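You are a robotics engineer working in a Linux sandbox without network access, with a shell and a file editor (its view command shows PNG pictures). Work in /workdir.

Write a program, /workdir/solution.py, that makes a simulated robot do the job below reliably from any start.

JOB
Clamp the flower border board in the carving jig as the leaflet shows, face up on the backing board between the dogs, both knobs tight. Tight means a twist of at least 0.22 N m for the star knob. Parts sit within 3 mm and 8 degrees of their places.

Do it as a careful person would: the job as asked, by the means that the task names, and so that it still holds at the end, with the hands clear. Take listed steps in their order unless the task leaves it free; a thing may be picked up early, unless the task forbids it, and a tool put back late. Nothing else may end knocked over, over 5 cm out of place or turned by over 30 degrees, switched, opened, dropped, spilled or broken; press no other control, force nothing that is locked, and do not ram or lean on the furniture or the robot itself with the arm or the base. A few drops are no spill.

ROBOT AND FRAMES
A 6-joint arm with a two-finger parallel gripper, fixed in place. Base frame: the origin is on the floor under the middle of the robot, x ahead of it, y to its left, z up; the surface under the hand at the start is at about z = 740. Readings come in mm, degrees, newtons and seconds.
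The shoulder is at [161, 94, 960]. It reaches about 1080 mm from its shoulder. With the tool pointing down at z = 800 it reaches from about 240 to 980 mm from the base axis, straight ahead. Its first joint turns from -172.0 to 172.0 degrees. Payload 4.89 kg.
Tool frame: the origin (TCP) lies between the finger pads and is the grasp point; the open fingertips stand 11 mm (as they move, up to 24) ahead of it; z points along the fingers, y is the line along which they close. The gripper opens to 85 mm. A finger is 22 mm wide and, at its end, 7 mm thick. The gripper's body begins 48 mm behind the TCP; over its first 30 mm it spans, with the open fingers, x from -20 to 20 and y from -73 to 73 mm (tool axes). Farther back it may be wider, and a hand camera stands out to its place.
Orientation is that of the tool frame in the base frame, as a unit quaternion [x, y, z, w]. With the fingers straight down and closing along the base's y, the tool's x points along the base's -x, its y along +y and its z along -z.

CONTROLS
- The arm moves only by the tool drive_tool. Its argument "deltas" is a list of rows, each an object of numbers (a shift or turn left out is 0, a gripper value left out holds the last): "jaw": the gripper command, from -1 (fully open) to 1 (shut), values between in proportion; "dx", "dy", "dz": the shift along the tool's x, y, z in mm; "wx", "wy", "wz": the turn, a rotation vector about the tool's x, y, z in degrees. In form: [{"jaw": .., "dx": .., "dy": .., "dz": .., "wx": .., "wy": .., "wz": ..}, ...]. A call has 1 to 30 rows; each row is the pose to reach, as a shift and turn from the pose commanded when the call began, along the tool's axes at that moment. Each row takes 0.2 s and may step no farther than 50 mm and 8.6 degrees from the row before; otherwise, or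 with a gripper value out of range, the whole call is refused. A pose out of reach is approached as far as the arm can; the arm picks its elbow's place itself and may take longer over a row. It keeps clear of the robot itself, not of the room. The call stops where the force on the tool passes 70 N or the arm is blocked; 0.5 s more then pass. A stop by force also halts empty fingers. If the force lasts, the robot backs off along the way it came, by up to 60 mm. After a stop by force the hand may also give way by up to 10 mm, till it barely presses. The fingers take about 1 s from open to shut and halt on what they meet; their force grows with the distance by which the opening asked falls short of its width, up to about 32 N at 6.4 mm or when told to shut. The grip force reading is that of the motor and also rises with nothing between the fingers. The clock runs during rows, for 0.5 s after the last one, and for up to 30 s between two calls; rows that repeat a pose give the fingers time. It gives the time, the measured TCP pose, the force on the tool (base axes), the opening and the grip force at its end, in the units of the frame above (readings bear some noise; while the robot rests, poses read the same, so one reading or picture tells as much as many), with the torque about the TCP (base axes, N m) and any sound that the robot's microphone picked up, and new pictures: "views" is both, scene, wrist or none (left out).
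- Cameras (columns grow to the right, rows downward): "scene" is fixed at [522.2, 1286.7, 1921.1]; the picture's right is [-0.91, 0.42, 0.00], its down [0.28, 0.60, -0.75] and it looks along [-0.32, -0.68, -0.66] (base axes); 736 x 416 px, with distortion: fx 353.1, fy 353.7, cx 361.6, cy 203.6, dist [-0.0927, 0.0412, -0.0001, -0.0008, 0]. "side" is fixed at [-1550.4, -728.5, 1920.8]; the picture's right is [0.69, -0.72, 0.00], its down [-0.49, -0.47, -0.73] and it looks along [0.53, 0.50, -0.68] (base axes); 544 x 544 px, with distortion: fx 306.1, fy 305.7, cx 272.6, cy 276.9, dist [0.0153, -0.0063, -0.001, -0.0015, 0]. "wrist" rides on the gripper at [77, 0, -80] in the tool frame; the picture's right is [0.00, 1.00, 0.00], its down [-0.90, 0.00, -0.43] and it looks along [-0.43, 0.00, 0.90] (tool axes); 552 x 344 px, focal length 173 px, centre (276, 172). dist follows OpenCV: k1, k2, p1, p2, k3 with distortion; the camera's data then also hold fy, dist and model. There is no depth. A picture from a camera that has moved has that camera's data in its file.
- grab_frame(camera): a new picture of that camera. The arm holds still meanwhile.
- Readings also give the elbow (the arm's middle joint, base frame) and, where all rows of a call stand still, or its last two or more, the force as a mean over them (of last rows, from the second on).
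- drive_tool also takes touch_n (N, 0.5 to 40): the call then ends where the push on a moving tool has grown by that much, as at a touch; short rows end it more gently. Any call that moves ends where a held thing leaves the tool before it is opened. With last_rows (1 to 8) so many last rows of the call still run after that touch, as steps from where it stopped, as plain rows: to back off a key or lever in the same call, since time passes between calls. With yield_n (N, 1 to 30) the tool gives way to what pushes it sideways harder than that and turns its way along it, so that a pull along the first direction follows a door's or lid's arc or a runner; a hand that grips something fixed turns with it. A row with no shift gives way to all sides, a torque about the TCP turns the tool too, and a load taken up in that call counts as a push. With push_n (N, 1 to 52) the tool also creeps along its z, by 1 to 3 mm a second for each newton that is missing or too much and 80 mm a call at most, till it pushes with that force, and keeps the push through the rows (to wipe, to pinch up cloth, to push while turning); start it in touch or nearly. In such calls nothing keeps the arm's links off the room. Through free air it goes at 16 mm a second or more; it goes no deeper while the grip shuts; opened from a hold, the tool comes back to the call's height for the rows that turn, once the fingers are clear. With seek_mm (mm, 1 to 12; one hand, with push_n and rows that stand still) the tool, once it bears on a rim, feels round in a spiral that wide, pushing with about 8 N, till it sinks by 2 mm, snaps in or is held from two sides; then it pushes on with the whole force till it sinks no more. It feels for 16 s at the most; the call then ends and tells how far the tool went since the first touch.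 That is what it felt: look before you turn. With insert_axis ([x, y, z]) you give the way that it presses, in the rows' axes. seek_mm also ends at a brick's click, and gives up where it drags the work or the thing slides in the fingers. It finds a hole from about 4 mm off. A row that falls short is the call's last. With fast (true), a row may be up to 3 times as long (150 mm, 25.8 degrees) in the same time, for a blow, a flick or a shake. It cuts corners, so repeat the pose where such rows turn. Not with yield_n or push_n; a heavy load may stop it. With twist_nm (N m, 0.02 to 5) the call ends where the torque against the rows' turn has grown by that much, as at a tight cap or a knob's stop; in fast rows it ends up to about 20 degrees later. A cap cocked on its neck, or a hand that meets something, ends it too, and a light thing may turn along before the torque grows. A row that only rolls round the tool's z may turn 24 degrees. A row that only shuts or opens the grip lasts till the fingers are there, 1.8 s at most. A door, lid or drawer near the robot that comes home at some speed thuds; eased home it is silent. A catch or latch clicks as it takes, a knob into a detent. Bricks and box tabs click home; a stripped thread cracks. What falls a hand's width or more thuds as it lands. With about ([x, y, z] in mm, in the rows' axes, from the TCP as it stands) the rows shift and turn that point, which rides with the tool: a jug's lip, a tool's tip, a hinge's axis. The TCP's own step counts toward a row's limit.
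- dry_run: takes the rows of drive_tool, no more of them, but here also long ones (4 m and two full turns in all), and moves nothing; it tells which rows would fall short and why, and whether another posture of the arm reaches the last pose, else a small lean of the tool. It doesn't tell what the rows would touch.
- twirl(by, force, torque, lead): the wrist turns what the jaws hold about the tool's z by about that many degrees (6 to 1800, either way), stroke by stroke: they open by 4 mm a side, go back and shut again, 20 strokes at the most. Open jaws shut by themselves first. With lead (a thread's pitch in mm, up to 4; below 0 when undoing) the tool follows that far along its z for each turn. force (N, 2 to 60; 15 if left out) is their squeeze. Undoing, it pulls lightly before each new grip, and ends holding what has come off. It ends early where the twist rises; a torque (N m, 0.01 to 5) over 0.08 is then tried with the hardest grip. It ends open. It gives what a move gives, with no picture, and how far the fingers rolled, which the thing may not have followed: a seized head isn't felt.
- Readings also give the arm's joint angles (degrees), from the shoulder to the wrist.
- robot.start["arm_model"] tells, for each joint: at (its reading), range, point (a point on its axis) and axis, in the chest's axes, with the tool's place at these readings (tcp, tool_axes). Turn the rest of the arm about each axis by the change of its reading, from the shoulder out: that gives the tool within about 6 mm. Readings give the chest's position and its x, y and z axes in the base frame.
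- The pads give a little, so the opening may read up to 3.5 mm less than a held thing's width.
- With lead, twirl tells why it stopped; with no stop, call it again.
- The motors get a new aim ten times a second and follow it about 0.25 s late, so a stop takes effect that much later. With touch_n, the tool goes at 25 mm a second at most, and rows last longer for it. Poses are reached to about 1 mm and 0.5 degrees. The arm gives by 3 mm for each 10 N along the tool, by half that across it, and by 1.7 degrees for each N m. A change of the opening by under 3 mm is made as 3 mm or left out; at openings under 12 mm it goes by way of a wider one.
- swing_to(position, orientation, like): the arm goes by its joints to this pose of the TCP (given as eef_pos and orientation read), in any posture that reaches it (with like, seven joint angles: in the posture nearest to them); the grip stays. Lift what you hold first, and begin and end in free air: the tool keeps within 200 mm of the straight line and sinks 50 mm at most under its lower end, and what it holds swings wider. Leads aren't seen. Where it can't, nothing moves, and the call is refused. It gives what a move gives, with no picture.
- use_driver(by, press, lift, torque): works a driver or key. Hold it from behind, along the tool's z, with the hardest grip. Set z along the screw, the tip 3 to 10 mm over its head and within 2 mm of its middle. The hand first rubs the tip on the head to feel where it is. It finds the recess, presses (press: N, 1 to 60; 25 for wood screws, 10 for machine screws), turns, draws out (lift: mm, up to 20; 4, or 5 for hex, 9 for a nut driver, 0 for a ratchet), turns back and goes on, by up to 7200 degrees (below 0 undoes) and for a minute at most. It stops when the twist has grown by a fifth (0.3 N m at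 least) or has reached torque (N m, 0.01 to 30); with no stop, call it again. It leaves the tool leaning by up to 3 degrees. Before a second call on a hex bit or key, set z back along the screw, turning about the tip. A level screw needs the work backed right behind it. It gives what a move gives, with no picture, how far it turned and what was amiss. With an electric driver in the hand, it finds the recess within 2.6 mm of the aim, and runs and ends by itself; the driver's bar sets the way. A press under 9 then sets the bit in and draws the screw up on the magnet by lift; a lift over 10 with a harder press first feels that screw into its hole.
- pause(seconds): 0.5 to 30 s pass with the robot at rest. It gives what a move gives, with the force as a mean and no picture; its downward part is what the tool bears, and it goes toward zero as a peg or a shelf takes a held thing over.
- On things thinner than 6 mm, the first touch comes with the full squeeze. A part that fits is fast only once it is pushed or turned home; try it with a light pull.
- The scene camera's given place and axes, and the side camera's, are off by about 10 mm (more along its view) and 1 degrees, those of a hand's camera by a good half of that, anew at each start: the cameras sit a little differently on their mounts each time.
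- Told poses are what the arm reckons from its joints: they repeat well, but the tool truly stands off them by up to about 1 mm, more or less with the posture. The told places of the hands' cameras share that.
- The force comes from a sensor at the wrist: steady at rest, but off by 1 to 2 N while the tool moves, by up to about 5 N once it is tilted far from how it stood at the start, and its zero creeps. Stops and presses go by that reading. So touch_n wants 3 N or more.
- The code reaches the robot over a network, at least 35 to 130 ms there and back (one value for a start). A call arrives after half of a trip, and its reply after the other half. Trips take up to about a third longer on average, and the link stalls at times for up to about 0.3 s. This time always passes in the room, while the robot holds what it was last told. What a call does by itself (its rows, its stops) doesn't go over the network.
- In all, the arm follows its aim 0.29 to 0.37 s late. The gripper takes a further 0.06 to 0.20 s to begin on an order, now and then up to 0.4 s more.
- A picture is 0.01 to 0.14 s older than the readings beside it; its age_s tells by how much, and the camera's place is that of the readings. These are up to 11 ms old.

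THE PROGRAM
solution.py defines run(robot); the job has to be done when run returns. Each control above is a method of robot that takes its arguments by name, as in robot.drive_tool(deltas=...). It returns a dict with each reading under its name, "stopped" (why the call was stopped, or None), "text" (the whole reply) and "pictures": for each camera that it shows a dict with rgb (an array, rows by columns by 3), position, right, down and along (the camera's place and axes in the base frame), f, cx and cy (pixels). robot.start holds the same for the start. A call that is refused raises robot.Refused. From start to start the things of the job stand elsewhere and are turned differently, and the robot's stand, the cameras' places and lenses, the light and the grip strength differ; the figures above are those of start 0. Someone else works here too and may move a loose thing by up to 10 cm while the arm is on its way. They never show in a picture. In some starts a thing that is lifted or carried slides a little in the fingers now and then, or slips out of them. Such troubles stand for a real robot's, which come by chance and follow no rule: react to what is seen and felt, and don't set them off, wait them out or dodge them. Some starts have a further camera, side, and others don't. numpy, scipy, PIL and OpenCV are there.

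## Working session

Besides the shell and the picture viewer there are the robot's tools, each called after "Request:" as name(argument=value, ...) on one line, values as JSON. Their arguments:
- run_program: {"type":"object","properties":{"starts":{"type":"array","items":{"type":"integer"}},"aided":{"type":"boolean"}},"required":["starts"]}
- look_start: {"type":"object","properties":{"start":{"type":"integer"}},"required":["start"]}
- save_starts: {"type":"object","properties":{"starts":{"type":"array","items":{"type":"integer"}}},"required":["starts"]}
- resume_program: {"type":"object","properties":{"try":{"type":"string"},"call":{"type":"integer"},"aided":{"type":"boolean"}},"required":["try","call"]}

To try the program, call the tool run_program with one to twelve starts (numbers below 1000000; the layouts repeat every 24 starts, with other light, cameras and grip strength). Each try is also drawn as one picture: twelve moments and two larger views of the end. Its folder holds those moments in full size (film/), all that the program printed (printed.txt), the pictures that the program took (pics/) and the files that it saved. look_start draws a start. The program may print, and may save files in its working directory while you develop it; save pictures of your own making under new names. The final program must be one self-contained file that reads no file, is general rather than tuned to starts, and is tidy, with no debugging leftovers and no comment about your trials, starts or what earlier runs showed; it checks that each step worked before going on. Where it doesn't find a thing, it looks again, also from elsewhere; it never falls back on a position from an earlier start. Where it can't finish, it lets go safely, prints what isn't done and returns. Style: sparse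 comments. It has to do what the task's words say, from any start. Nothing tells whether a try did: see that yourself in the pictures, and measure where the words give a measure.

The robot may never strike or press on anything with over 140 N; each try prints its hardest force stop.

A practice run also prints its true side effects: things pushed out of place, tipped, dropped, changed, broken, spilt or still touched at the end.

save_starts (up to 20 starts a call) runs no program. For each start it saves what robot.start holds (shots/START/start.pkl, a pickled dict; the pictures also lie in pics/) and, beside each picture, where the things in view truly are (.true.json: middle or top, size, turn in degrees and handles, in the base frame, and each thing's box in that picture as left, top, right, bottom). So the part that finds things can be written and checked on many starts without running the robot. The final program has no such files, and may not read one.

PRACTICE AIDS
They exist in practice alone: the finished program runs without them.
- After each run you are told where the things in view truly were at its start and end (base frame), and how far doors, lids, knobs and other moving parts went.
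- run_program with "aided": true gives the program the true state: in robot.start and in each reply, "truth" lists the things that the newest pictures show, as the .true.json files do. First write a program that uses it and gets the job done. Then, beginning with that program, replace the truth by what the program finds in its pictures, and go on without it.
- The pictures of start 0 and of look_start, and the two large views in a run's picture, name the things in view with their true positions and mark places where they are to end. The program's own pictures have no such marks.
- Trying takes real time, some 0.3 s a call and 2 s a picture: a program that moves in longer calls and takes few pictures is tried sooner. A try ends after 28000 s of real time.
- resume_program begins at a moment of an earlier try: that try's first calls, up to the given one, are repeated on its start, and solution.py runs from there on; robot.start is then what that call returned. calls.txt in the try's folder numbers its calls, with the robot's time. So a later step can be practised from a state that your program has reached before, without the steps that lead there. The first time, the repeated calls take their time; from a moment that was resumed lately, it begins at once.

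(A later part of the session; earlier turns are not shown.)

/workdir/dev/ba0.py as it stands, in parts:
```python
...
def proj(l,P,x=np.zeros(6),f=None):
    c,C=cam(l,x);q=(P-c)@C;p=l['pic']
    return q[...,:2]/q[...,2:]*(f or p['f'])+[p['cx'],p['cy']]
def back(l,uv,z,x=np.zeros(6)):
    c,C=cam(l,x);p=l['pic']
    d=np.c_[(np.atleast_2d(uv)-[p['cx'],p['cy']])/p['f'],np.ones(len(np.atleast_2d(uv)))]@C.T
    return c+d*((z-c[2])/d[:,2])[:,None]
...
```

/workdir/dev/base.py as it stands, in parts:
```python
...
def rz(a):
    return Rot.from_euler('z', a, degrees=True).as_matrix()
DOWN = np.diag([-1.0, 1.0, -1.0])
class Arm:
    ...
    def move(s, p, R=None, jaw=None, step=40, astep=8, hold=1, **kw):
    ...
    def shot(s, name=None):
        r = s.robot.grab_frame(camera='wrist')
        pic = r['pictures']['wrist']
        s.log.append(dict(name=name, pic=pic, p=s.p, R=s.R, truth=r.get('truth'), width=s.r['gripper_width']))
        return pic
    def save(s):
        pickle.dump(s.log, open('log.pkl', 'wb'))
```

```bash
cd /workdir; cat > dev/ba1.py <<'EOF'
from ba0 import *
from scipy.ndimage import map_coordinates
def holes(prm):
    a,b1,b2=prm
    return np.array([[sx*a,sy*b,0] for sx in(-1,1) for sy in(-1,1) for b in(b1,b2)])
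def edgepts(l,Pc,r,x,n=24,rng=3):
    g=l['g'];th=np.arange(n)*2*np.pi/n
    ring=Pc+r*np.c_[np.cos(th),np.sin(th),0*th]; ring2=Pc+(r+.5)*np.c_[np.cos(th),np.sin(th),0*th]
    tan=Pc+r*np.c_[np.cos(th+.02),np.sin(th+.02),0*th]
    u=proj(l,ring,x);t=proj(l,tan,x)-u;nn=np.c_[t[:,1],-t[:,0]];nn/=np.linalg.norm(nn,axis=1)[:,None]
    nn*=np.sign(((proj(l,ring2,x)-u)*nn).sum(1))[:,None]
    if u.min()<5 or u[:,0].max()>546 or u[:,1].max()>338: return None
    s=np.arange(-rng,rng+.01,.25);S=u[:,None]+nn[:,None]*s[None,:,None]
    v=map_coordinates(g,[S[...,1],S[...,0]],order=3);d=np.gradient(v,axis=1)
    k=d[:,1:-1].argmax(1)+1;i=np.arange(n);a,b,c=d[i,k-1],d[i,k],d[i,k+1]
    off=s[k]+.25*np.clip(.5*(a-c)/(a-2*b+c-1e-9),-1,1)
    if np.median(b)<4 or b.min()<0.3*np.median(b): return None
    return u+nn*off[:,None]
V=[l for l in L if l['name']=='jig']
for l in V: l['g']=cv2.GaussianBlur(l['pic']['rgb'][:,:,0].astype(np.float32),(0,0),0.6)
obs=[]
for l in V:
    p=l['pic'];g=l['g']
    bg=cv2.medianBlur(p['rgb'][:,:,0].copy(),41).astype(np.float32)
    n,lab,st,ce=cv2.connectedComponentsWithStats((g<0.55*bg).astype(np.uint8))
    H=holes([64,40.3,68.5])+[-216,8,0]
    for i in range(1,n):
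        if 25<st[i,4]<900 and st[i,4]>0.6*st[i,2]*st[i,3]:
            P=back(l,ce[i],764)[0];q=(P-o)@J
            d=np.linalg.norm(H[:,:2]-q[:2],axis=1)
            if d.min()<13:
                e=edgepts(l,P,8,np.zeros(6))
                if e is not None: obs.append((l,d.argmin(),e))
print(len(obs))
def res(v,full=False):
    x=v[:6];c=o+J@np.array([v[6],v[7],v[8]]);Jj=rz(45+v[9]);H=c+holes(v[10:13])@Jj.T;out=[]
    for l,k,e in obs:
        l['pic']['f']=v[14]
        P=back(l,e,H[k,2],x); out.append(np.linalg.norm(P-H[k],axis=1)-v[13])
    return out if full else np.concatenate(out)
v0=np.r_[np.zeros(6),-216,8,24,0,64,40.3,68.5,8,172.9]
s=least_squares(res,v0,loss='soft_l1',f_scale=.3)
print(s.x.round(2),np.std(s.fun))
v=s.x;x=v[:6];c=o+J@np.array([v[6],v[7],v[8]]);Jj=rz(45+v[9]);H=c+holes(v[10:13])@Jj.T
for l in V:
    print(l['p'],[( (back(l,e,H[k,2],x).mean(0)-H[k])@Jj)[:2].round(1).tolist() for m,k,e in obs if m is l])
pickle.dump((x,c,Jj),open('dev/cal12.pkl','wb'))
EOF
python3 dev/ba1.py; cat runs/005_start12/calls.txt | head -8
```

```text
113
[ 7.8000e-01 -3.8500e+00 -6.0500e+00  3.2000e-01 -2.8000e-01 -7.0000e-01
 -2.1761e+02  1.0060e+01  2.5300e+01  4.0000e-02  6.4930e+01  4.0950e+01
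  6.9620e+01  7.5600e+00  1.7252e+02] 0.30386901326605387
[ 644.8 -209.7  939.4] [[0.1, -0.3], [0.0, -0.3], [0.1, -0.2], [0.0, -0.2], [0.1, 0.1], [-0.0, 0.1], [0.1, 0.1], [0.1, -0.1]]
[ 617.  -181.4  910.1] [[-0.0, -0.1], [-0.0, -0.1], [-0.1, 0.2], [-0.1, 0.1], [-0.1, 0.2], [-0.1, 0.1], [-0.2, 0.1], [-0.1, -0.0]]
[ 617.  -181.3  940.6] [[0.0, 0.1], [0.0, 0.1], [-0.0, -0.0], [-0.1, -0.0], [0.0, -0.2], [-0.0, -0.2], [0.0, 0.1], [0.0, -0.0]]
[ 538.2 -258.5  869.2] [[0.1, 0.3], [-0.1, 0.3], [-0.0, 0.2], [0.0, 0.4], [0.3, 0.1], [0.4, -0.0], [0.5, 0.4], [0.5, 0.4]]
[ 681.1 -117.4  870.3] [[0.1, 0.2], [-0.0, 0.1], [-0.1, 0.1], [-0.1, 0.0]]
[ 609.  -188.4  909.8] [[-0.1, -0.1], [-0.1, -0.1], [-0.3, -0.2], [-0.3, 0.0], [-0.4, -0.1], [-0.3, -0.1], [-0.2, 0.1], [-0.4, -0.0]]
[ 609.7 -188.7 1000.5] [[0.1, 0.3], [-0.0, 0.3], [0.1, -0.1], [-0.0, -0.0], [-0.1, 0.1], [0.0, -0.1], [-0.1, 0.2], [-0.2, 0.1]]
[ 610.  -188.1 1000. ] [[0.1, 0.2], [0.0, 0.2], [-0.0, -0.0], [-0.0, 0.3], [-0.1, 0.6], [0.0, -0.0], [-0.0, 0.4], [-0.2, 0.2]]
[ 609.6 -187.8  909.5] [[0.0, -0.1], [0.0, 0.1], [0.2, 0.1], [0.1, 0.1], [0.2, 0.2], [0.3, 0.1], [0.1, 0.3], [0.1, 0.3]]
[ 609.8 -187.6  940.1] [[0.2, -0.1], [0.2, -0.1], [0.2, 0.0], [0.3, 0.1], [0.3, 0.1], [0.3, -0.1], [0.3, 0.1], [0.4, 0.1]]
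[ 680.6 -117.6  870.2] [[0.2, -0.1], [0.2, 0.1], [0.3, 0.1], [0.4, 0.1], [0.2, 0.4], [0.2, 0.3], [0.2, 0.3], [0.4, 0.2]]
[ 537.9 -258.9  869.8] [[-0.1, -0.0], [-0.1, -0.1], [0.0, 0.2], [0.1, 0.2]]
[ 575.3 -223.3  870. ] [[-0.2, -0.0], [-0.2, 0.1], [-0.1, 0.1], [-0.1, 0.2], [0.0, 0.0], [0.0, -0.0], [0.1, 0.2], [0.2, 0.2]]
[ 609.1 -188.2  890.1] [[0.2, 0.1], [-0.1, 0.3], [0.2, 0.5], [-0.1, 0.3], [0.1, 0.6], [-0.3, 0.5]]
[671.9 -67.3 829.3] [[0.2, 0.1]]
[ 497.1 -244.1  829.8] [[-0.0, 0.0], [-0.0, -0.1]]
[ 608.9 -188.   940.3] [[-0.2, 0.3], [-0.2, 0.1], [-0.1, 0.2], [-0.1, 0.2], [-0.2, 0.3], [0.0, 0.1], [-0.1, 0.5], [-0.1, 0.1]]
1 2.9 s drive_tool
2 3.0 s grab_frame
3 5.9 s drive_tool
4 5.9 s grab_frame
5 7.4 s drive_tool
6 7.5 s grab_frame
7 9.0 s drive_tool
8 9.1 s grab_frame
```

```bash
cd /workdir; cat > dev/ov.py <<'EOF'
from ba0 import *
x,c,Jj=pickle.load(open('dev/cal12.pkl','rb'))
V=[l for l in L if l['name']=='jig']
def box(x0,x1,y0,y1,z0,z1):
    P=np.array([[a,b,d] for a in(x0,x1) for b in(y0,y1) for d in(z0,z1)],float)
    return [P[[i,j]] for i in range(8) for j in range(i) if bin(i^j).count('1')==1]
def circ(cx,cy,z,r,n=32):
    t=np.linspace(0,2*np.pi,n);return np.c_[cx+r*np.cos(t),cy+r*np.sin(t),z+0*t]
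def show(l,segs,crop,k):
    x0,y0,x1,y1=crop
    im=cv2.resize((255*(l['pic']['rgb'][y0:y1,x0:x1,::-1]/255.)**.7).astype(np.uint8),None,fx=k,fy=k,interpolation=cv2.INTER_CUBIC)
    for s in segs:
        u=(proj(l,c+s@Jj.T,x,172.6)-[x0,y0]+.5)*k-.5
        cv2.polylines(im,[(u*16).astype(np.int32)],False,(255,255,0),1,cv2.LINE_AA,4)
    return cv2.rotate(im,cv2.ROTATE_180)
if __name__=='__main__':
    segs=box(-175,175,-90,90,-24,0)
    a=show(V[14],[],(76,40,476,240),4);b=show(V[15],[],(76,40,476,240),4)
    cv2.imwrite('v/a.png',np.vstack([a,b]))
EOF
python3 dev/ov.py
```

```text
(no output)
```

View /workdir/v/a.png

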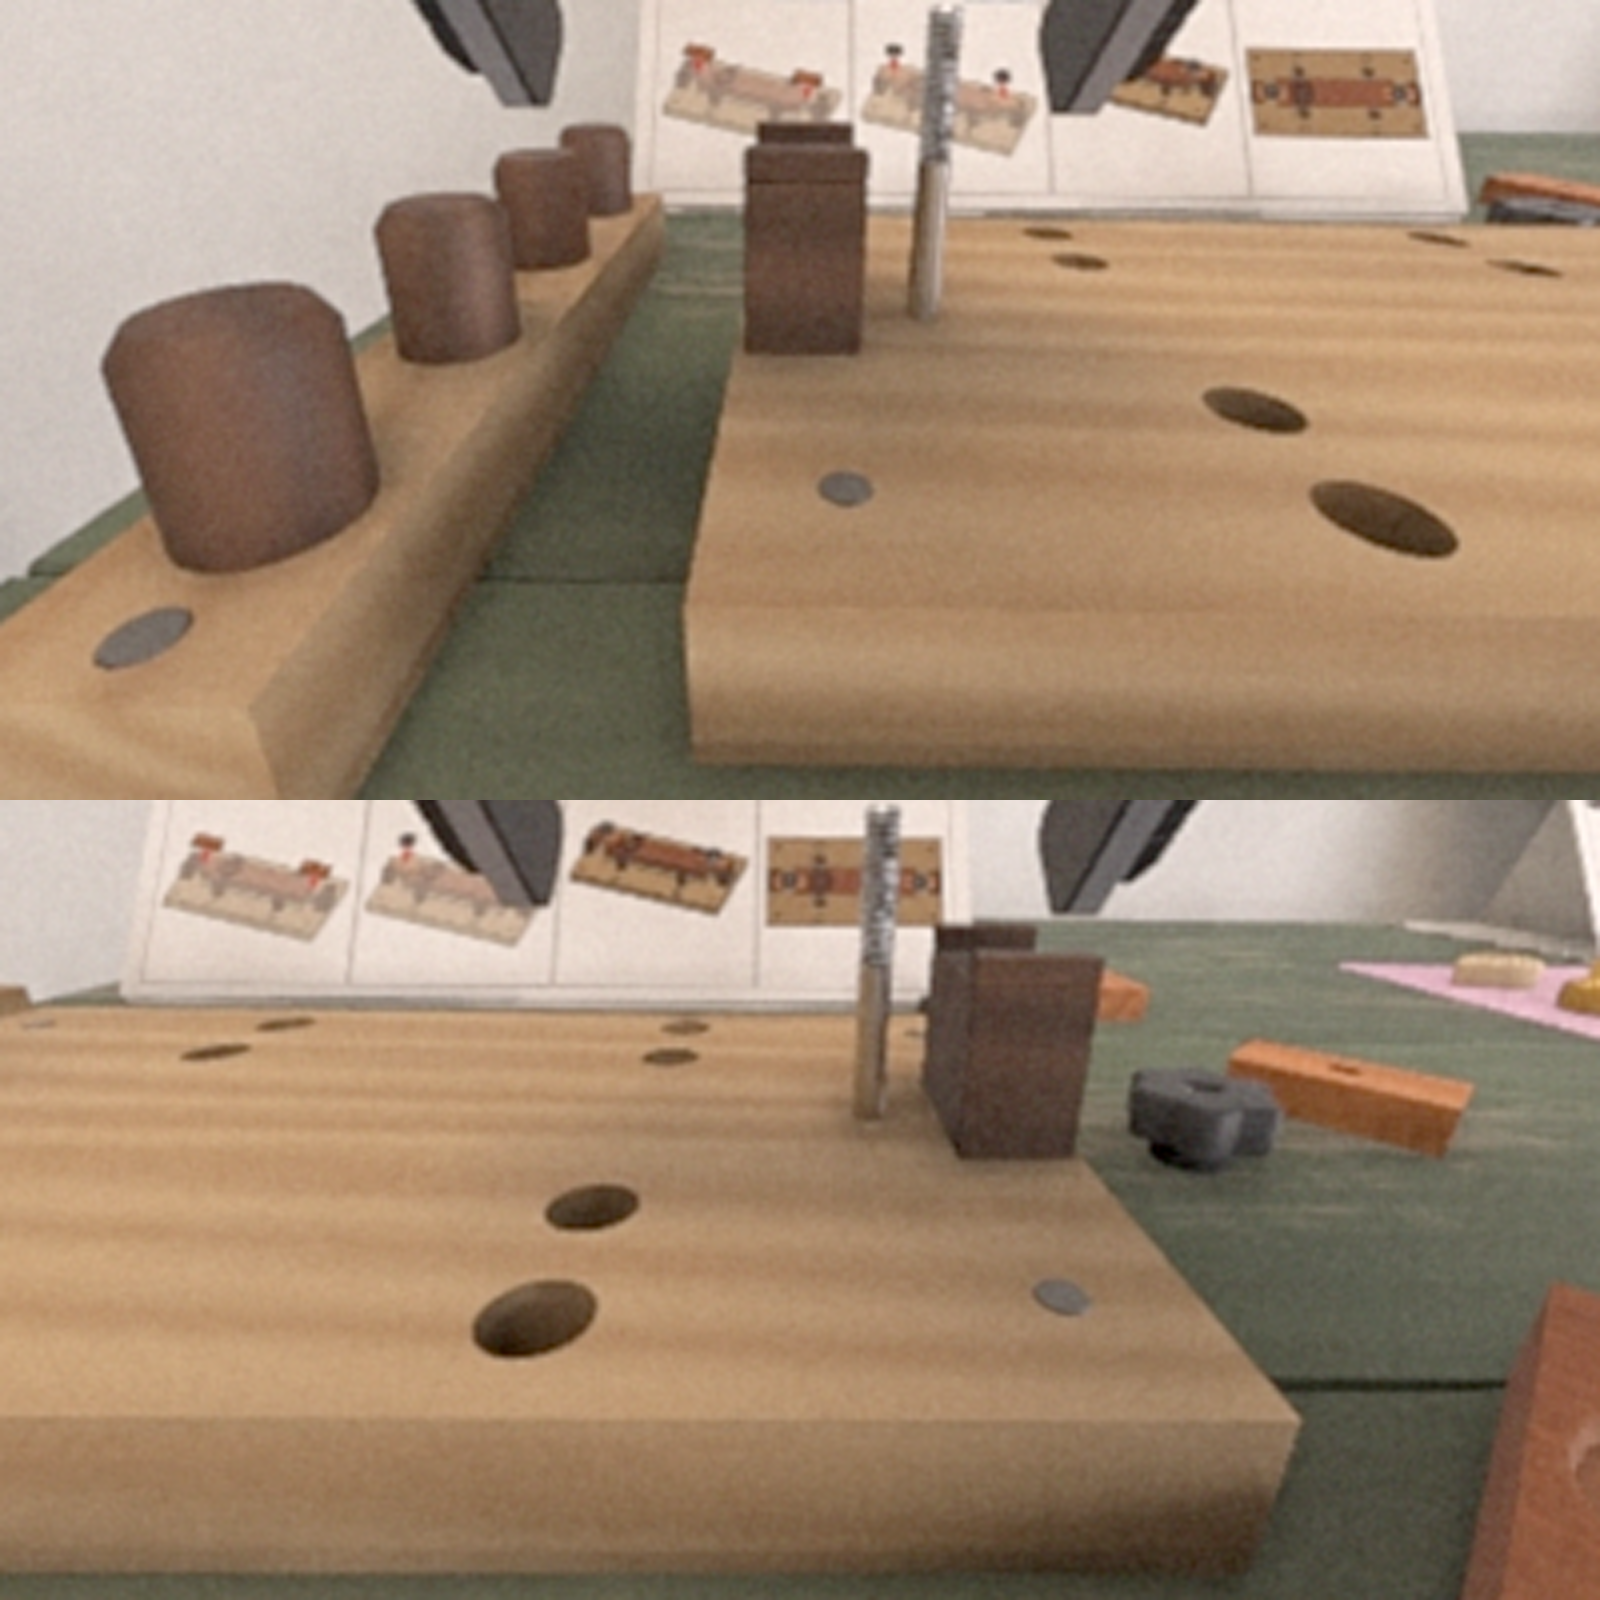

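```bash
cd /workdir; cat > dev/m.py <<'EOF'
from ov import *
def pick(l,U,Vv,ax,val):
    u=76+(1599-U+.5)/4-.5;v=40+(799-Vv+.5)/4-.5
    cc,C=cam(l,x);d=C@np.array([(u-276)/172.6,(v-172)/172.6,1]);cc=(cc-c)@Jj;d=d@Jj
    return (cc+d*(val-cc[ax])/d[ax]).round(1)
A,B=V[14],V[15]
for n,l,U,W,ax,val in [('plate corner',A,686,602,2,0),('plate corner',B,1300,620,2,0),('screw',A,846,488,2,0),('screw',B,1061,497,2,0),
 ('stud foot',A,924,316,2,0),('stud foot',B,871,315,2,0),('stud top',A,946,8,1,0),('stud top',B,883,8,1,0),('thread start',A,935,165,1,0),('stud l',A,928,40,1,0),('stud r',A,961,40,1,0),
 ('heel',A,745,353,2,0),('heel',A,860,353,2,0),('heel',B,960,357,2,0),('heel',B,1076,357,2,0),('heel back',B,921,283,2,0),
 ('cheek top',A,747,149,1,21),('cheek top',A,867,150,1,21),('cheek low',A,750,181,1,21),('far cheek',A,759,124,1,-21),('cheek top',B,1103,160,1,21),
 ('plate foot',A,694,765,2,-25),('rack corner',A,249,708,2,0),('rack screw',A,143,638,2,0),('rack far',A,663,197,2,0)]:
    print(n,pick(l,U,W,ax,val))
segs=box(-170,170,-90,90,-25,0)
for s in(-1,1):
    segs+=box(s*145,s*169,-21,21,0,36)+box(s*145,s*169,15,21,36,43)+box(s*145,s*169,-21,-15,36,43)+[circ(s*130,0,z,4) for z in (0,76)]+[circ(s*148,t*68,0,4) for t in(-1,1)]
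segs+=box(217.5-17,217.5+17,-10-108,-10+108,-25,0)+[circ(217.5,-10+y,z,12) for y in(-81,-27,27,81) for z in (0,31)]
cv2.imwrite('v/a.png',np.vstack([show(V[0],segs,(26,20,526,230),3.2),show(V[4],segs,(26,20,526,230),3.2)]))
EOF
python3 dev/m.py
```

```text
plate corner [159.7  85.7   0. ]
plate corner [-159.8   86.4    0. ]
screw [139.6  64.3   0. ]
screw [-139.8   64.6    0. ]
stud foot [117.3   0.8   0. ]
stud foot [-118.8   -0.2    0. ]
stud top [117.8   0.   67.1]
stud top [-118.     0.    67.1]
thread start [117.4   0.   35.2]
stud l [120.9   0.   60.9]
stud r [114.2   0.   61. ]
heel [157.5  21.    0. ]
heel [133.8  20.4   0. ]
heel [-134.9   20.7    0. ]
heel [-159.    20.3    0. ]
heel back [-134.1  -21.2    0. ]
cheek top [156.6  21.   41.8]
cheek top [134.4  21.   41.9]
cheek low [156.1  21.   35.8]
far cheek [156.6 -21.   40.6]
cheek top [-157.6   21.    41. ]
plate foot [159.5  87.2 -25. ]
rack corner [200.3  99.4   0. ]
rack screw [217.7  91.4   0. ]
rack far [ 198.7 -111.5    0. ]
```

View /workdir/v/a.png

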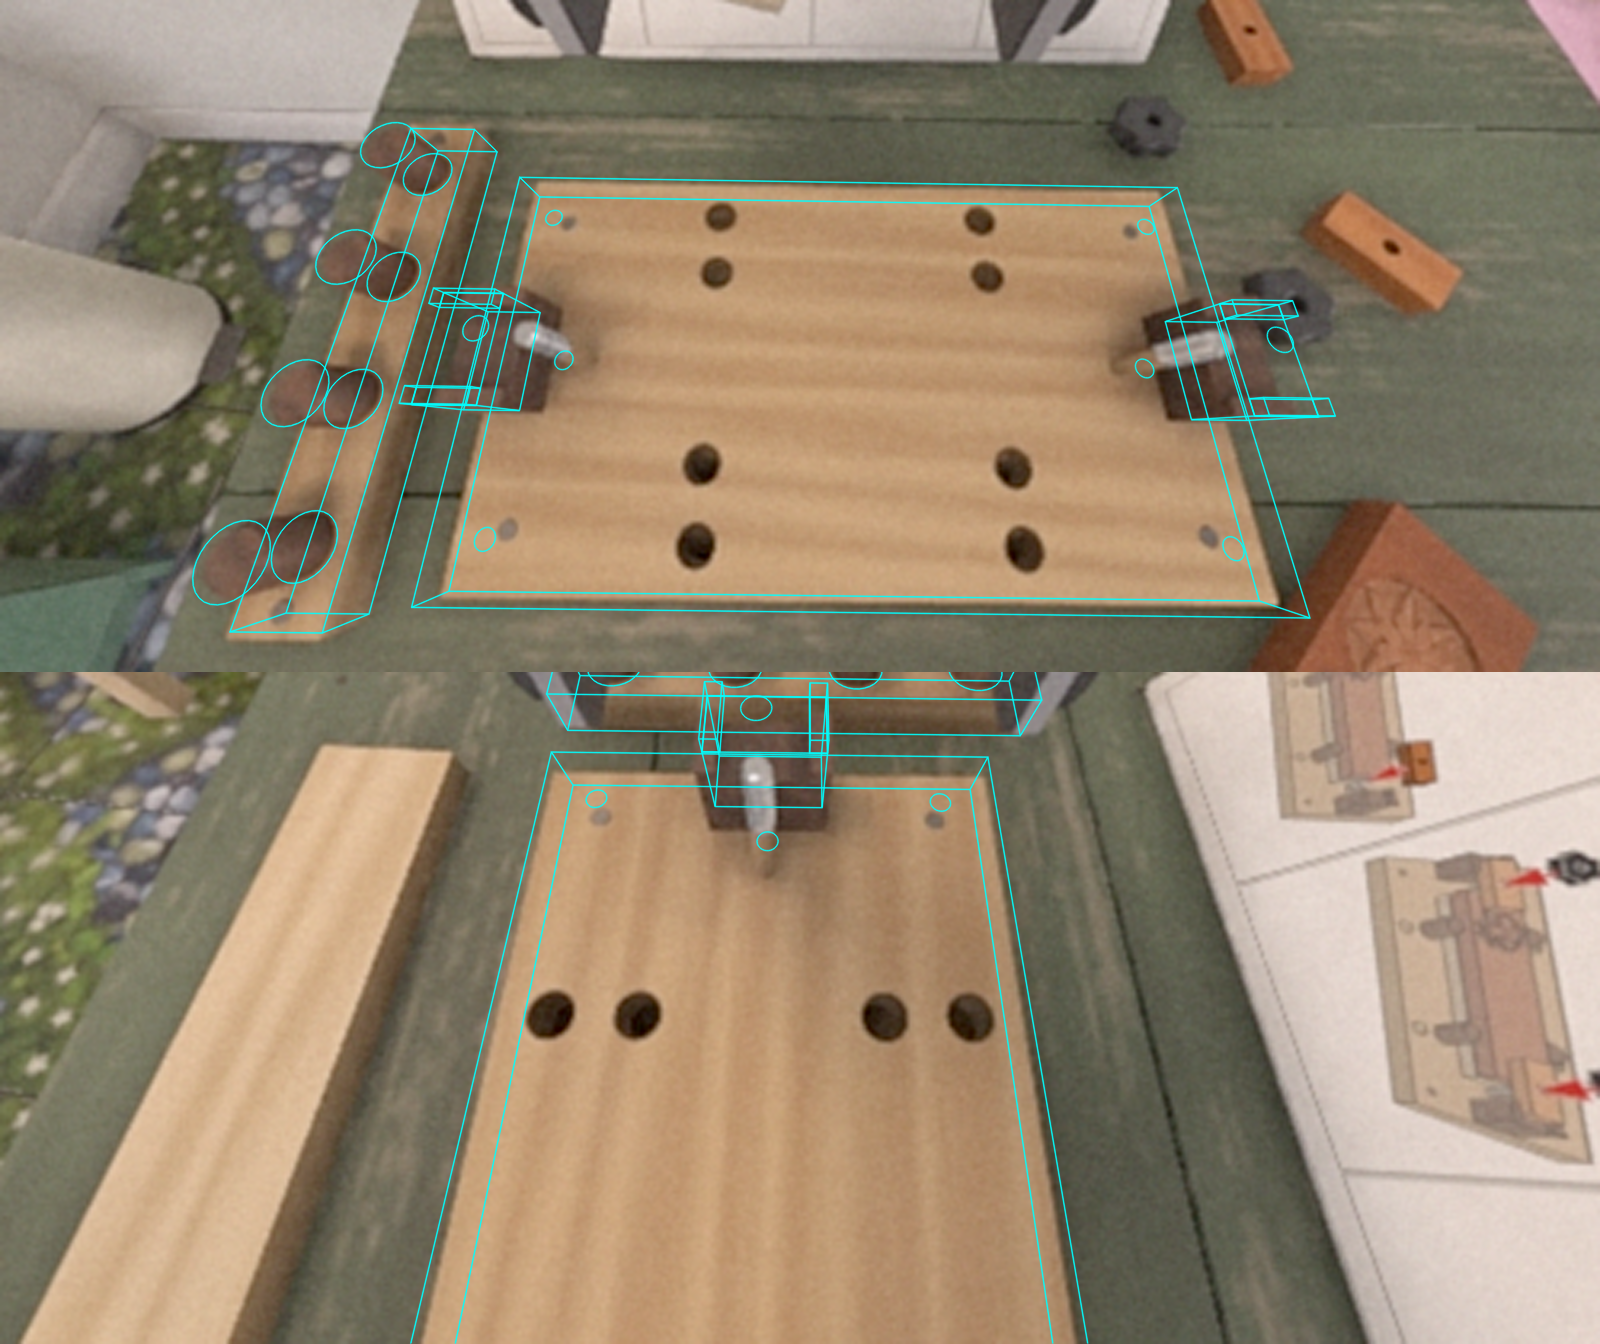

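```bash
cd /workdir; cat dev/base.py > solution.py; cat >> solution.py <<'EOF'

def run(robot):
    a = Arm(robot)
    J = rz(45); o = np.array([751,-46.75,766]) + J @ [-218, 10, 0]
    W = lambda x, y, z: o + J @ np.array([x, y, z], float)
    R = J @ rz(-90) @ DOWN
    def st(tag):
        r = a.r
        print(tag, 't', r['t'], ((a.p - o) @ J).round(1), Rot.from_matrix(R.T @ a.R).as_rotvec(degrees=True).round(2), 'F', r['ft_force'], r['ft_torque'], 'w', r['gripper_width'], r['grasp_force'], r['stopped'])
    def extra():
        print('   ', [l for l in a.r['text'].split('\n') if not l.startswith(('t:','eef','orien','ft_','gripper_w','grasp_f','joint','elbow','chest'))])
    def tr(name):
        a.shot(name)
        for t in a.log[-1]['truth']:
            if t['name'] == name: print('     ', ((np.array(t['centre']) - o) @ J).round(1), t['yaw'], t['tilt'], {k:v for k,v in t.items() if k not in ('name','centre','yaw','tilt','size')})
    jaw = lambda w: 1 - w / 42.5
    a.move(W(0, 0, 150), R); st('a')
    r = robot.grab_frame(camera='wrist'); print({k: v for k, v in r.items() if k not in ('pictures','truth')})
    a.move(W(218, 71, 80), R, jaw=jaw(42)); st('b')
    a.r = robot.pause(seconds=1); st('pause')
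    for i in range(4):
        a.move(W(218, 71, 80), R); st('corr')
    a.r = robot.pause(seconds=1); st('pause')
    print(robot.dry_run(deltas=[dict(dx=-100),dict(dx=-200),dict(dx=-300)]))
    a.move(W(218, 71, 31), R, step=15); st('down'); a.shot('dog')
    a.r = robot.drive_tool(deltas=[dict(jaw=1)]); st('grip'); extra()
    a.move(W(218, 71, 61), R, step=8); st('up')
    a.move(W(218, 71, 110), R); st('up'); tr('bench dog')
    a.move(W(65, 41, 110), R); st('over')
    a.move(W(65, 41, 58), R); st('over');a.move(W(65, 41, 58), R); st('over'); tr('bench dog')
    a.move(W(65, 41, 25), R, step=4, touch_n=8); st('ins'); extra(); tr('bench dog')
    a.r = robot.drive_tool(deltas=[dict()]*3, push_n=15); st('push'); extra(); tr('bench dog')
    a.r = robot.drive_tool(deltas=[dict(jaw=jaw(42))]); st('open'); extra()
    a.move(W(65, 41, 100), R); st('up'); tr('bench dog')
    # second dog, off by 2.5 mm
    a.move(W(218, 17, 100), R); a.move(W(218, 17, 31), R, step=15); st('down')
    a.r = robot.drive_tool(deltas=[dict(jaw=1)]); st('grip'); extra()
    a.move(W(218, 17, 61), R, step=8); st('up')
    a.move(W(218, 17, 110), R); a.move(W(67.5, -41, 110), R);a.move(W(67.5, -41, 58), R); st('over')
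    a.move(W(67.5, -41, 25), R, step=4, touch_n=8); st('ins'); extra(); tr('bench dog')
    a.r = robot.drive_tool(deltas=[dict()]*3, push_n=15, seek_mm=4); st('seek'); extra(); tr('bench dog')
    a.r = robot.drive_tool(deltas=[dict(jaw=jaw(42))]); st('open'); extra()
    a.move(W(65, -41, 100), R); st('up'); tr('bench dog')
    a.move(W(0, 0, 60), R, jaw=1); a.move(W(0,0,15), step=3, touch_n=4); st('touch'); a.r = robot.pause(seconds=1); st('pause')
    a.move(W(0, 0, 100), R, jaw=-1)
    a.save()
EOF
```

```text
(no output)
```

Request:
run_program(starts=[12], aided=true)

```text
start 12: the program ran to its end; ended at 59 s after 45 calls; force stops 0; side effects: none; picture: runs/006_start12/film.png
truly, at the start (base frame, mm): pale backing board middle [517.0, -25.0, 748.0], turned -137.0 degrees; flower border board middle [371.0, -206.0, 750.0], turned 86.0 degrees; bench dog middle [694.0, 11.0, 771.0], turned 45.0 degrees; bench dog middle [732.0, -28.0, 771.0], turned 45.0 degrees; bench dog middle [770.0, -66.0, 771.0], turned 45.0 degrees; bench dog middle [808.0, -104.0, 771.0], turned 45.0 degrees; clamp bar middle [554.0, -518.0, 748.0], turned -40.0 degrees; clamp bar middle [436.0, -436.0, 748.0], turned 177.0 degrees; star knob middle [460.0, -368.0, 751.0], turned 51.0 degrees; star knob middle [562.0, -410.0, 751.0], turned -14.0 degrees; short petal middle [268.0, -614.0, 748.0], turned -143.0 degrees; long petal middle [314.0, -660.0, 748.0], turned 57.0 degrees; long petal middle [208.0, -675.0, 748.0], turned -137.0 degrees; short petal middle [360.0, -706.0, 748.0], turned -124.0 degrees; short petal middle [254.0, -721.0, 748.0], turned 50.0 degrees
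truly, at the end (base frame, mm): pale backing board middle [517.0, -25.0, 748.0], turned -137.0 degrees; flower border board middle [371.0, -206.0, 750.0], turned 86.0 degrees; bench dog middle [606.0, -119.0, 771.0], turned 55.0 degrees; bench dog middle [665.0, -176.0, 771.0], turned 45.0 degrees; bench dog middle [770.0, -66.0, 771.0], turned 45.0 degrees; bench dog middle [808.0, -104.0, 771.0], turned 45.0 degrees; clamp bar middle [554.0, -518.0, 748.0], turned -40.0 degrees; clamp bar middle [436.0, -436.0, 748.0], turned 177.0 degrees; star knob middle [460.0, -368.0, 751.0], turned 51.0 degrees; star knob middle [562.0, -410.0, 751.0], turned -14.0 degrees; carving jig leaflet middle [804.0, -379.0, 873.0], turned -135.0 degrees
0.0] [0.04, -0.04, 0.02] w 23.9 43.5 None
    ['mean force: [-0.19, -0.49, 0.29]']
up t 36.8 [217.8  16.5  61. ] [ 0.19 -0.45  0.03] F [-0.3, 0.1, -0.2] [0.0, -0.05, -0.03] w 23.9 43.9 None
over t 41.2 [ 67.8 -41.1  58.3] [ 0.02 -0.26  0.03] F [0.3, -0.5, 0.0] [0.08, 0.03, 0.01] w 23.9 43.5 None
ins t 42.7 [ 67.8 -41.5  51.3] [ 0.02 -0.26  0.03] F [0.7, -0.3, 0.2] [0.02, 0.05, 0.0] w 23.9 43.7 stopped in row 5: the force on the tool changed by as much as was asked; the commanded pose now lies on the row's line, as far along as the tool got
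    ["stopped in row 5: the force on the tool changed by as much as was asked; the commanded pose now lies on the row's line, as far along as the tool got"]
      [64.4 41.4  5. ] 55.0 0 {'foot_top_z': [746.0, 796.0]}
      [ 67.2 -42.   25. ] 45.0 0 {'foot_top_z': [766.0, 816.0]}
      [217.8 -37.    5. ] 45.0 0 {'foot_top_z': [746.0, 796.0]}
      [217.8 -90.8   5. ] 45.0 0 {'foot_top_z': [746.0, 796.0]}
seek t 47.9 [ 65.7 -40.3  31.5] [ 0.17 -0.19 -0.08] F [0.4, -0.3, 1.2] [0.03, 0.06, -0.02] w 23.9 43.8 stopped in row 3: it sank and bears again, or is held from two sides; the commanded pose is now the measured one
    ['mean force: [-0.7, 0.35, 7.52]', 'the tool went since the first touch: [-2.4, -0.6, -20.1]', 'stopped in row 3: it sank and bears again, or is held from two sides; the commanded pose is now the measured one']
      [64.4 41.4  5. ] 55.0 0 {'foot_top_z': [746.0, 796.0]}
      [ 65.8 -40.6   5. ] 45.0 0 {'foot_top_z': [746.0, 796.0]}
      [217.8 -37.    5. ] 45.0 0 {'foot_top_z': [746.0, 796.0]}
      [217.8 -90.8   5. ] 45.0 0 {'foot_top_z': [746.0, 796.0]}
open t 49.3 [ 65.7 -40.2  31.5] [ 0.17 -0.19 -0.08] F [0.2, 0.1, 0.6] [0.0, 0.04, -0.01] w 42.5 0.0 None
    ['mean force: [0.21, -0.08, 0.54]']
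up t 50.6 [ 64.9 -41.1  99.9] [-0.04 -0.11 -0.08] F [0.2, 0.2, 0.3] [-0.04, 0.03, -0.01] w 42.5 0.0 None
      [64.4 41.4  5. ] 55.0 0 {'foot_top_z': [746.0, 796.0]}
      [ 65.8 -40.6   5. ] 45.0 0 {'foot_top_z': [746.0, 796.0]}
      [217.8 -37.    5. ] 45.0 0 {'foot_top_z': [746.0, 796.0]}
      [217.8 -90.8   5. ] 45.0 0 {'foot_top_z': [746.0, 796.0]}
touch t 55.6 [ 0.1  0.1 23.7] [ 0.    0.   -0.08] F [-0.4, -0.1, 0.2] [0.01, -0.04, 0.02] w 0.0 35.7 stopped in row 14: the force on the tool changed by as much as was asked; the commanded pose now lies on the row's line, as far along as the tool got
pause t 57.1 [ 0.1  0.1 23.7] [ 0.    0.   -0.08] F [-0.3, -0.1, 0.3] [0.02, -0.03, 0.02] w 0.0 36.0 None
```

```bash
cd /workdir; head -42 runs/006_start12/printed.txt | cut -c1-420 | grep -v '217.8 -'
```

```text
a t 2.9 [  0.    0.9 150.5] [-0.17  0.19  0.03] F [-0.3, -0.3, 0.0] [0.02, -0.06, 0.0] w 85.1 0.1 None
{'stopped': None, 'text': 'taken', 'taken': ''}
b t 5.0 [218.   70.9  79.2] [ 0.06 -0.15  0.03] F [0.7, -0.1, -0.4] [0.01, 0.1, 0.0] w 41.9 0.2 None
pause t 6.6 [217.6  70.8  79.2] [ 0.06 -0.15  0.03] F [0.4, -0.3, -0.4] [0.03, 0.06, 0.0] w 41.9 0.0 None
corr t 7.7 [217.6  70.8  79.2] [ 0.06 -0.15  0.03] F [0.4, -0.4, -0.4] [0.05, 0.05, 0.01] w 41.9 0.0 None
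corr t 8.8 [218.7  70.5  80.5] [-0.02  0.26  0.03] F [0.0, -0.5, 0.0] [0.07, 0.0, -0.01] w 41.9 0.1 None
corr t 9.9 [217.9  71.8  80.5] [ 0.06 -0.15  0.03] F [0.1, -0.4, -0.4] [0.07, 0.01, 0.0] w 41.9 0.0 None
corr t 10.9 [218.   70.9  79.2] [ 0.06 -0.15  0.03] F [0.4, -0.9, 0.0] [0.13, 0.06, -0.01] w 41.9 0.1 None
pause t 12.5 [218.   71.   79.2] [ 0.06 -0.15  0.03] F [0.3, -0.9, 0.0] [0.13, 0.05, 0.0] w 41.9 0.1 None
{'stopped': None, 'text': 'every row is in reach', 'every row is in reach': '', 'truth': [{'name': 'pale backing board', 'centre': [517.0, -25.0, 748.0], 'size': [220.0, 56.0, 16.0], 'yaw': -137.0, 'tilt': 0, 'foot_top_z': [740.0, 756.0]}, {'name': 'flower border board', 'centre': [371.0, -206.0, 750.0], 'size': [220.0, 56.0, 20.0], 'yaw': 86.0, 'tilt': 0, 'foot_top_z': [740.0, 760.0]}, {'name': 'bench dog', 'centre'
down t 14.3 [218.3  70.6  31.3] [-0.02  0.26  0.03] F [0.4, -0.4, 0.0] [0.07, 0.06, 0.01] w 41.9 0.1 None
grip t 15.8 [218.2  70.7  31.3] [-0.02  0.26  0.03] F [-0.1, -0.3, 1.0] [0.03, 0.0, 0.01] w 23.9 44.1 None
    ['mean force: [0.19, -0.31, 0.74]']
up t 17.5 [218.   70.8  60.7] [ 0.02 -0.26 -0.48] F [-0.4, 0.0, -0.6] [0.0, -0.07, -0.01] w 23.9 44.0 None
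up t 18.8 [217.6  71.4 110.4] [-0.02  0.26  0.03] F [0.0, 0.3, -0.3] [-0.05, 0.0, -0.02] w 23.9 43.8 None
      [217.8  71.8  84. ] 45.0 0 {'foot_top_z': [825.0, 875.0]}
      [217.8  16.7   5. ] 45.0 0 {'foot_top_z': [746.0, 796.0]}
over t 20.6 [ 64.8  41.6 109.9] [ 0.12 -0.3   0.03] F [0.3, 0.2, -0.7] [-0.02, 0.06, 0.0] w 23.9 43.6 None
over t 21.9 [65.  40.7 57.5] [-0.02  0.26  0.13] F [0.3, -0.3, -0.2] [0.04, 0.03, -0.01] w 23.9 43.9 None
over t 23.0 [65.2 40.8 58.2] [-0.02  0.26  0.13] F [0.6, -0.1, 0.4] [0.03, 0.09, -0.01] w 23.9 43.8 None
      [65.1 40.7 32. ] 45.0 0 {'foot_top_z': [773.0, 823.0]}
      [217.8  16.7   5. ] 45.0 0 {'foot_top_z': [746.0, 796.0]}
ins t 25.5 [65.  40.9 30.9] [ 0.02 -0.26  0.13] F [0.5, 0.2, 0.7] [-0.03, 0.06, 0.01] w 23.6 43.2 stopped in row 10: the force on the tool changed by as much as was asked; the commanded pose now lies on the row's line, as far along as the tool got
    ["stopped in row 10: the force on the tool changed by as much as was asked; the commanded pose now lies on the row's line, as far along as the tool got"]
      [64.4 41.4  5. ] 55.0 0 {'foot_top_z': [746.0, 796.0]}
      [217.8  16.7   5. ] 45.0 0 {'foot_top_z': [746.0, 796.0]}
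push t 26.9 [64.9 40.9 30.9] [ 0.02 -0.26  0.13] F [-2.8, 0.5, 15.2] [0.14, 0.18, 0.02] w 23.6 43.9 None
    ['mean force: [-2.21, 1.25, 12.54]']
      [64.4 41.4  5. ] 55.0 0 {'foot_top_z': [746.0, 796.0]}
      [217.8  16.7   5. ] 45.0 0 {'foot_top_z': [746.0, 796.0]}
open t 28.7 [64.9 40.9 30.9] [ 0.02 -0.26  0.13] F [0.4, 0.4, 0.2] [-0.05, 0.06, 0.01] w 42.5 0.1 None
    ['mean force: [0.54, 0.31, 0.56]']
up t 30.0 [64.7 41.  94.2] [-0.11  0.04  0.18] F [0.2, 0.2, -0.8] [-0.03, 0.03, -0.01] w 42.5 0.1 None
      [64.4 41.4  5. ] 55.0 0 {'foot_top_z': [746.0, 796.0]}
```

```bash
cd /workdir; cat dev/base.py > solution.py; cat >> solution.py <<'EOF'

def run(robot):
    a = Arm(robot)
    J = rz(45); o = np.array([751,-46.75,766]) + J @ [-218, 10, 0]
    W = lambda x, y, z: o + J @ np.array([x, y, z], float)
    R = J @ rz(-90) @ DOWN
    def st(tag):
        r = a.r
        print(tag, 't', r['t'], ((a.p - o) @ J).round(1), Rot.from_matrix(R.T @ a.R).as_rotvec(degrees=True).round(1), 'F', r['ft_force'], r['ft_torque'], 'w', r['gripper_width'], r['grasp_force'], 
           [l[:150] for l in a.r['text'].split('\n') if not l.startswith(('t:','eef','orien','ft_','gripper_w','grasp_f','joint','elbow','chest'))])
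    def tr(name):
        a.shot(name)
        for t in a.log[-1]['truth']:
            if t['name'] == name and np.linalg.norm(np.array(t['centre'])[:2]-a.p[:2])<30: print('     ', ((np.array(t['centre']) - o) @ J).round(1), t['yaw'], t['tilt'], {k:v for k,v in t.items() if k not in ('name','centre','yaw','tilt','size')})
    jaw = lambda w: 1 - w / 42.5
    def grip(j): a.r = robot.drive_tool(deltas=[dict(jaw=j)])
    T = robot.start['truth']
    for (y, hx, hy) in ((71,65,41),(17,65,-41),(-37,-65,41),(-91,-65,-41)):
        a.move(W(218, y, 110), R, jaw=jaw(42)); a.move(W(218, y, 31), R, step=20); grip(1)
        a.move(W(218, y, 110), R); a.move(W(hx, hy, 110), R); a.move(W(hx, hy, 56), R)
        a.move(W(hx, hy, 25), R, step=4, touch_n=8); st('ins')
        if a.p[2] > 766+34: a.r = robot.drive_tool(deltas=[dict()]*3, push_n=15, seek_mm=4); st('seek')
        grip(jaw(42)); a.move(W(hx, hy, 110), R)
    def pick(t, wopen, z, sym=180, off=0):
        d = (t['yaw'] + off - 45 + sym/2) % sym - sym/2
        Rp = rz(d) @ J @ DOWN
        c = np.array(t['centre'])
        a.move([c[0], c[1], 880], Rp, jaw=jaw(wopen)); a.shot('pre')
        a.move([c[0], c[1], 740 + z+15], Rp); a.move([c[0], c[1], 740 + z], Rp, step=5, touch_n=6); st('down'); grip(1); st('grip')
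        a.move([c[0], c[1], 880], Rp); tr(t['name'])
    R0 = J @ DOWN
    for name, z in (('pale backing board', 0), ('flower border board', 16)):
        t = [t for t in T if t['name'] == name][0]
        pick(t, 76, 22.5)
        a.move(W(0, 0, 114), R0); a.move(W(0, 0, 62), R0); st('over'); tr(name)
        a.move(W(0, 0, z + 17), R0, step=4, touch_n=8); st('set'); tr(name)
        grip(jaw(72)); a.move(W(0, 0, 130), R0); tr(name)
    for t, x in zip([t for t in T if t['name'] == 'clamp bar'], (-118, 118)):
        pick(t, 50, 26.5)
        a.move([*a.p[:2], 900]); a.move(W(x, 0, 134), R0); a.move(W(x, 0, 100), R0); st('over'); tr('clamp bar')
        a.move(W(x, 0, 56), R0, step=4, touch_n=6); st('set'); tr('clamp bar')
        if a.p[2] > 766+75: a.r = robot.drive_tool(deltas=[dict()]*3, push_n=10, seek_mm=4); st('seek'); tr('clamp bar')
        grip(jaw(44)); a.move(W(x, 0, 134), R0); tr('clamp bar')
    for t, x in zip([t for t in T if t['name'] == 'star knob'], (-118, 118)):
        pick(t, 56, 30, 60, 90)
        a.move([*a.p[:2], 900]); a.move(W(x, 0, 134), R0); a.move(W(x, 0, 104), R0); st('over'); tr('star knob')
        a.move(W(x, 0, 78), R0, step=3, touch_n=5); st('set'); tr('star knob')
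        for i in range(3):
            a.r = robot.twirl(by=360, force=20, torque=0.07, lead=1.5); st('twirl'); tr('star knob')
        a.move(W(x, 0, 134), R0, jaw=jaw(56)); tr('star knob')
    a.save()
EOF
```

```text
(no output)
```

Request:
run_program(starts=[12], aided=true)

```text
start 12: the program ran to its end; ended at 352 s after 141 calls; force stops 0; side effects: none; picture: runs/007_start12/film.png
truly, at the start (base frame, mm): pale backing board middle [517.0, -25.0, 748.0], turned -137.0 degrees; flower border board middle [371.0, -206.0, 750.0], turned 86.0 degrees; bench dog middle [694.0, 11.0, 771.0], turned 45.0 degrees; bench dog middle [732.0, -28.0, 771.0], turned 45.0 degrees; bench dog middle [770.0, -66.0, 771.0], turned 45.0 degrees; bench dog middle [808.0, -104.0, 771.0], turned 45.0 degrees; clamp bar middle [554.0, -518.0, 748.0], turned -40.0 degrees; clamp bar middle [436.0, -436.0, 748.0], turned 177.0 degrees; star knob middle [460.0, -368.0, 751.0], turned 51.0 degrees; star knob middle [562.0, -410.0, 751.0], turned -14.0 degrees; short petal middle [268.0, -614.0, 748.0], turned -143.0 degrees; long petal middle [314.0, -660.0, 748.0], turned 57.0 degrees; long petal middle [208.0, -675.0, 748.0], turned -137.0 degrees; short petal middle [360.0, -706.0, 748.0], turned -124.0 degrees; short petal middle [254.0, -721.0, 748.0], turned 50.0 degrees
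truly, at the end (base frame, mm): pale backing board middle [590.0, -194.0, 774.0], turned -135.0 degrees; flower border board middle [590.0, -194.0, 792.0], turned 45.0 degrees; bench dog middle [606.0, -119.0, 771.0], turned 45.0 degrees; bench dog middle [665.0, -177.0, 771.0], turned 46.0 degrees; bench dog middle [515.0, -210.0, 771.0], turned 46.0 degrees; bench dog middle [573.0, -269.0, 771.0], turned 45.0 degrees; clamp bar middle [506.0, -277.0, 810.0], turned 45.0 degrees; clamp bar middle [673.0, -111.0, 810.0], turned -135.0 degrees; star knob middle [506.0, -277.0, 833.0], turned 75.0 degrees; star knob middle [673.0, -110.0, 833.0], turned 15.0 degrees; carving jig leaflet middle [804.0, -379.0, 873.0], turned -135.0 degrees
along as the tool got"]
      [-118.1    0.4   70. ] 75.0 0 {'foot_top_z': [825.0, 847.0]}
twirl t 179.6 [-117.3    0.4   88.9] [ 0.1 -0.2 90.2] F [-0.3, -0.4, -0.2] [0.05, -0.03, 0.01] w 51.7 0.1 ['mean force: [0.09, -0.28, -0.23]', 'fingers rolled: 360.0', 'strokes: 3']
      [-118.1    0.4   69. ] 75.0 0 {'foot_top_z': [824.0, 846.0]}
twirl t 211.9 [-117.6    0.2   88.4] [ 0.   0.1 90.2] F [0.2, 0.5, 0.0] [-0.07, 0.04, 0.01] w 51.7 0.1 ['mean force: [0.01, -0.04, -0.34]', 'fingers rolled: 360.0', 'strokes: 3']
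      [-118.1    0.4   68. ] 75.0 0 {'foot_top_z': [823.0, 845.0]}
twirl t 242.5 [-117.8    0.3   87.9] [ 0.3  0.4 89.7] F [-0.4, -0.3, 0.1] [0.04, -0.06, 0.01] w 51.7 0.0 ['mean force: [-0.3, -0.33, -0.01]', 'fingers rolled: 360.0', 'strokes: 3']
      [-118.1    0.4   67. ] 75.0 0 {'foot_top_z': [822.0, 844.0]}
      [-118.1    0.4   67. ] 75.0 0 {'foot_top_z': [822.0, 844.0]}
down t 253.1 [-172.4 -132.8    4.1] [ -0.2  -0.1 -61.1] F [0.3, 0.1, 0.0] [-0.02, 0.03, 0.02] w 56.3 0.1 []
grip t 254.6 [-172.3 -132.9    4.3] [ -0.2  -0.1 -61.1] F [0.4, -0.4, 0.2] [0.07, 0.05, 0.02] w 34.4 43.8 ['mean force: [0.12, -0.12, 0.34]']
      [-172.5 -133.2   95. ] -13.0 0 {'foot_top_z': [850.0, 872.0]}
over t 260.8 [117.6  -0.2 103.5] [  0.2   0.1 -90. ] F [-0.2, 0.2, 0.7] [-0.04, -0.02, 0.02] w 34.4 43.7 []
      [117.4  -0.3  84. ] 16.0 1 {'foot_top_z': [839.0, 861.0]}
set t 262.4 [117.9   0.2  97.3] [  0.2   0.1 -90. ] F [0.0, -0.1, 0.1] [0.06, -0.02, -0.01] w 34.4 43.9 ["stopped in row 5: the force on the tool changed by as much as was asked; the commanded pose now lies on the row's line, as far along as the tool got"]
      [117.4  -0.3  78. ] 16.0 1 {'foot_top_z': [833.0, 855.0]}
twirl t 283.7 [118.6   0.2  96.3] [-0.   0.3 89.9] F [0.9, 0.3, 0.1] [-0.05, 0.13, 0.01] w 51.7 0.0 ['mean force: [0.61, -0.05, 0.13]', 'fingers rolled: 360.0', 'strokes: 3']
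      [118.1   0.4  70. ] 15.0 0 {'foot_top_z': [825.0, 847.0]}
twirl t 315.7 [118.1   1.2  95.5] [-0.3  0.8 89.8] F [0.0, 0.5, -0.3] [-0.07, -0.01, 0.01] w 51.7 0.1 ['mean force: [-0.05, 0.22, -0.23]', 'fingers rolled: 360.0', 'strokes: 3']
      [118.1   0.4  69. ] 15.0 0 {'foot_top_z': [824.0, 846.0]}
twirl t 346.6 [118.    0.7  95.2] [-1.2  0.5 89.2] F [-0.4, 0.1, 0.2] [-0.01, -0.05, 0.02] w 51.7 0.1 ['mean force: [-0.28, -0.01, -0.01]', 'fingers rolled: 360.0', 'strokes: 3']
      [118.1   0.4  67. ] 15.0 0 {'foot_top_z': [822.0, 844.0]}
      [118.1   0.4  67. ] 15.0 0 {'foot_top_z': [822.0, 844.0]}
```

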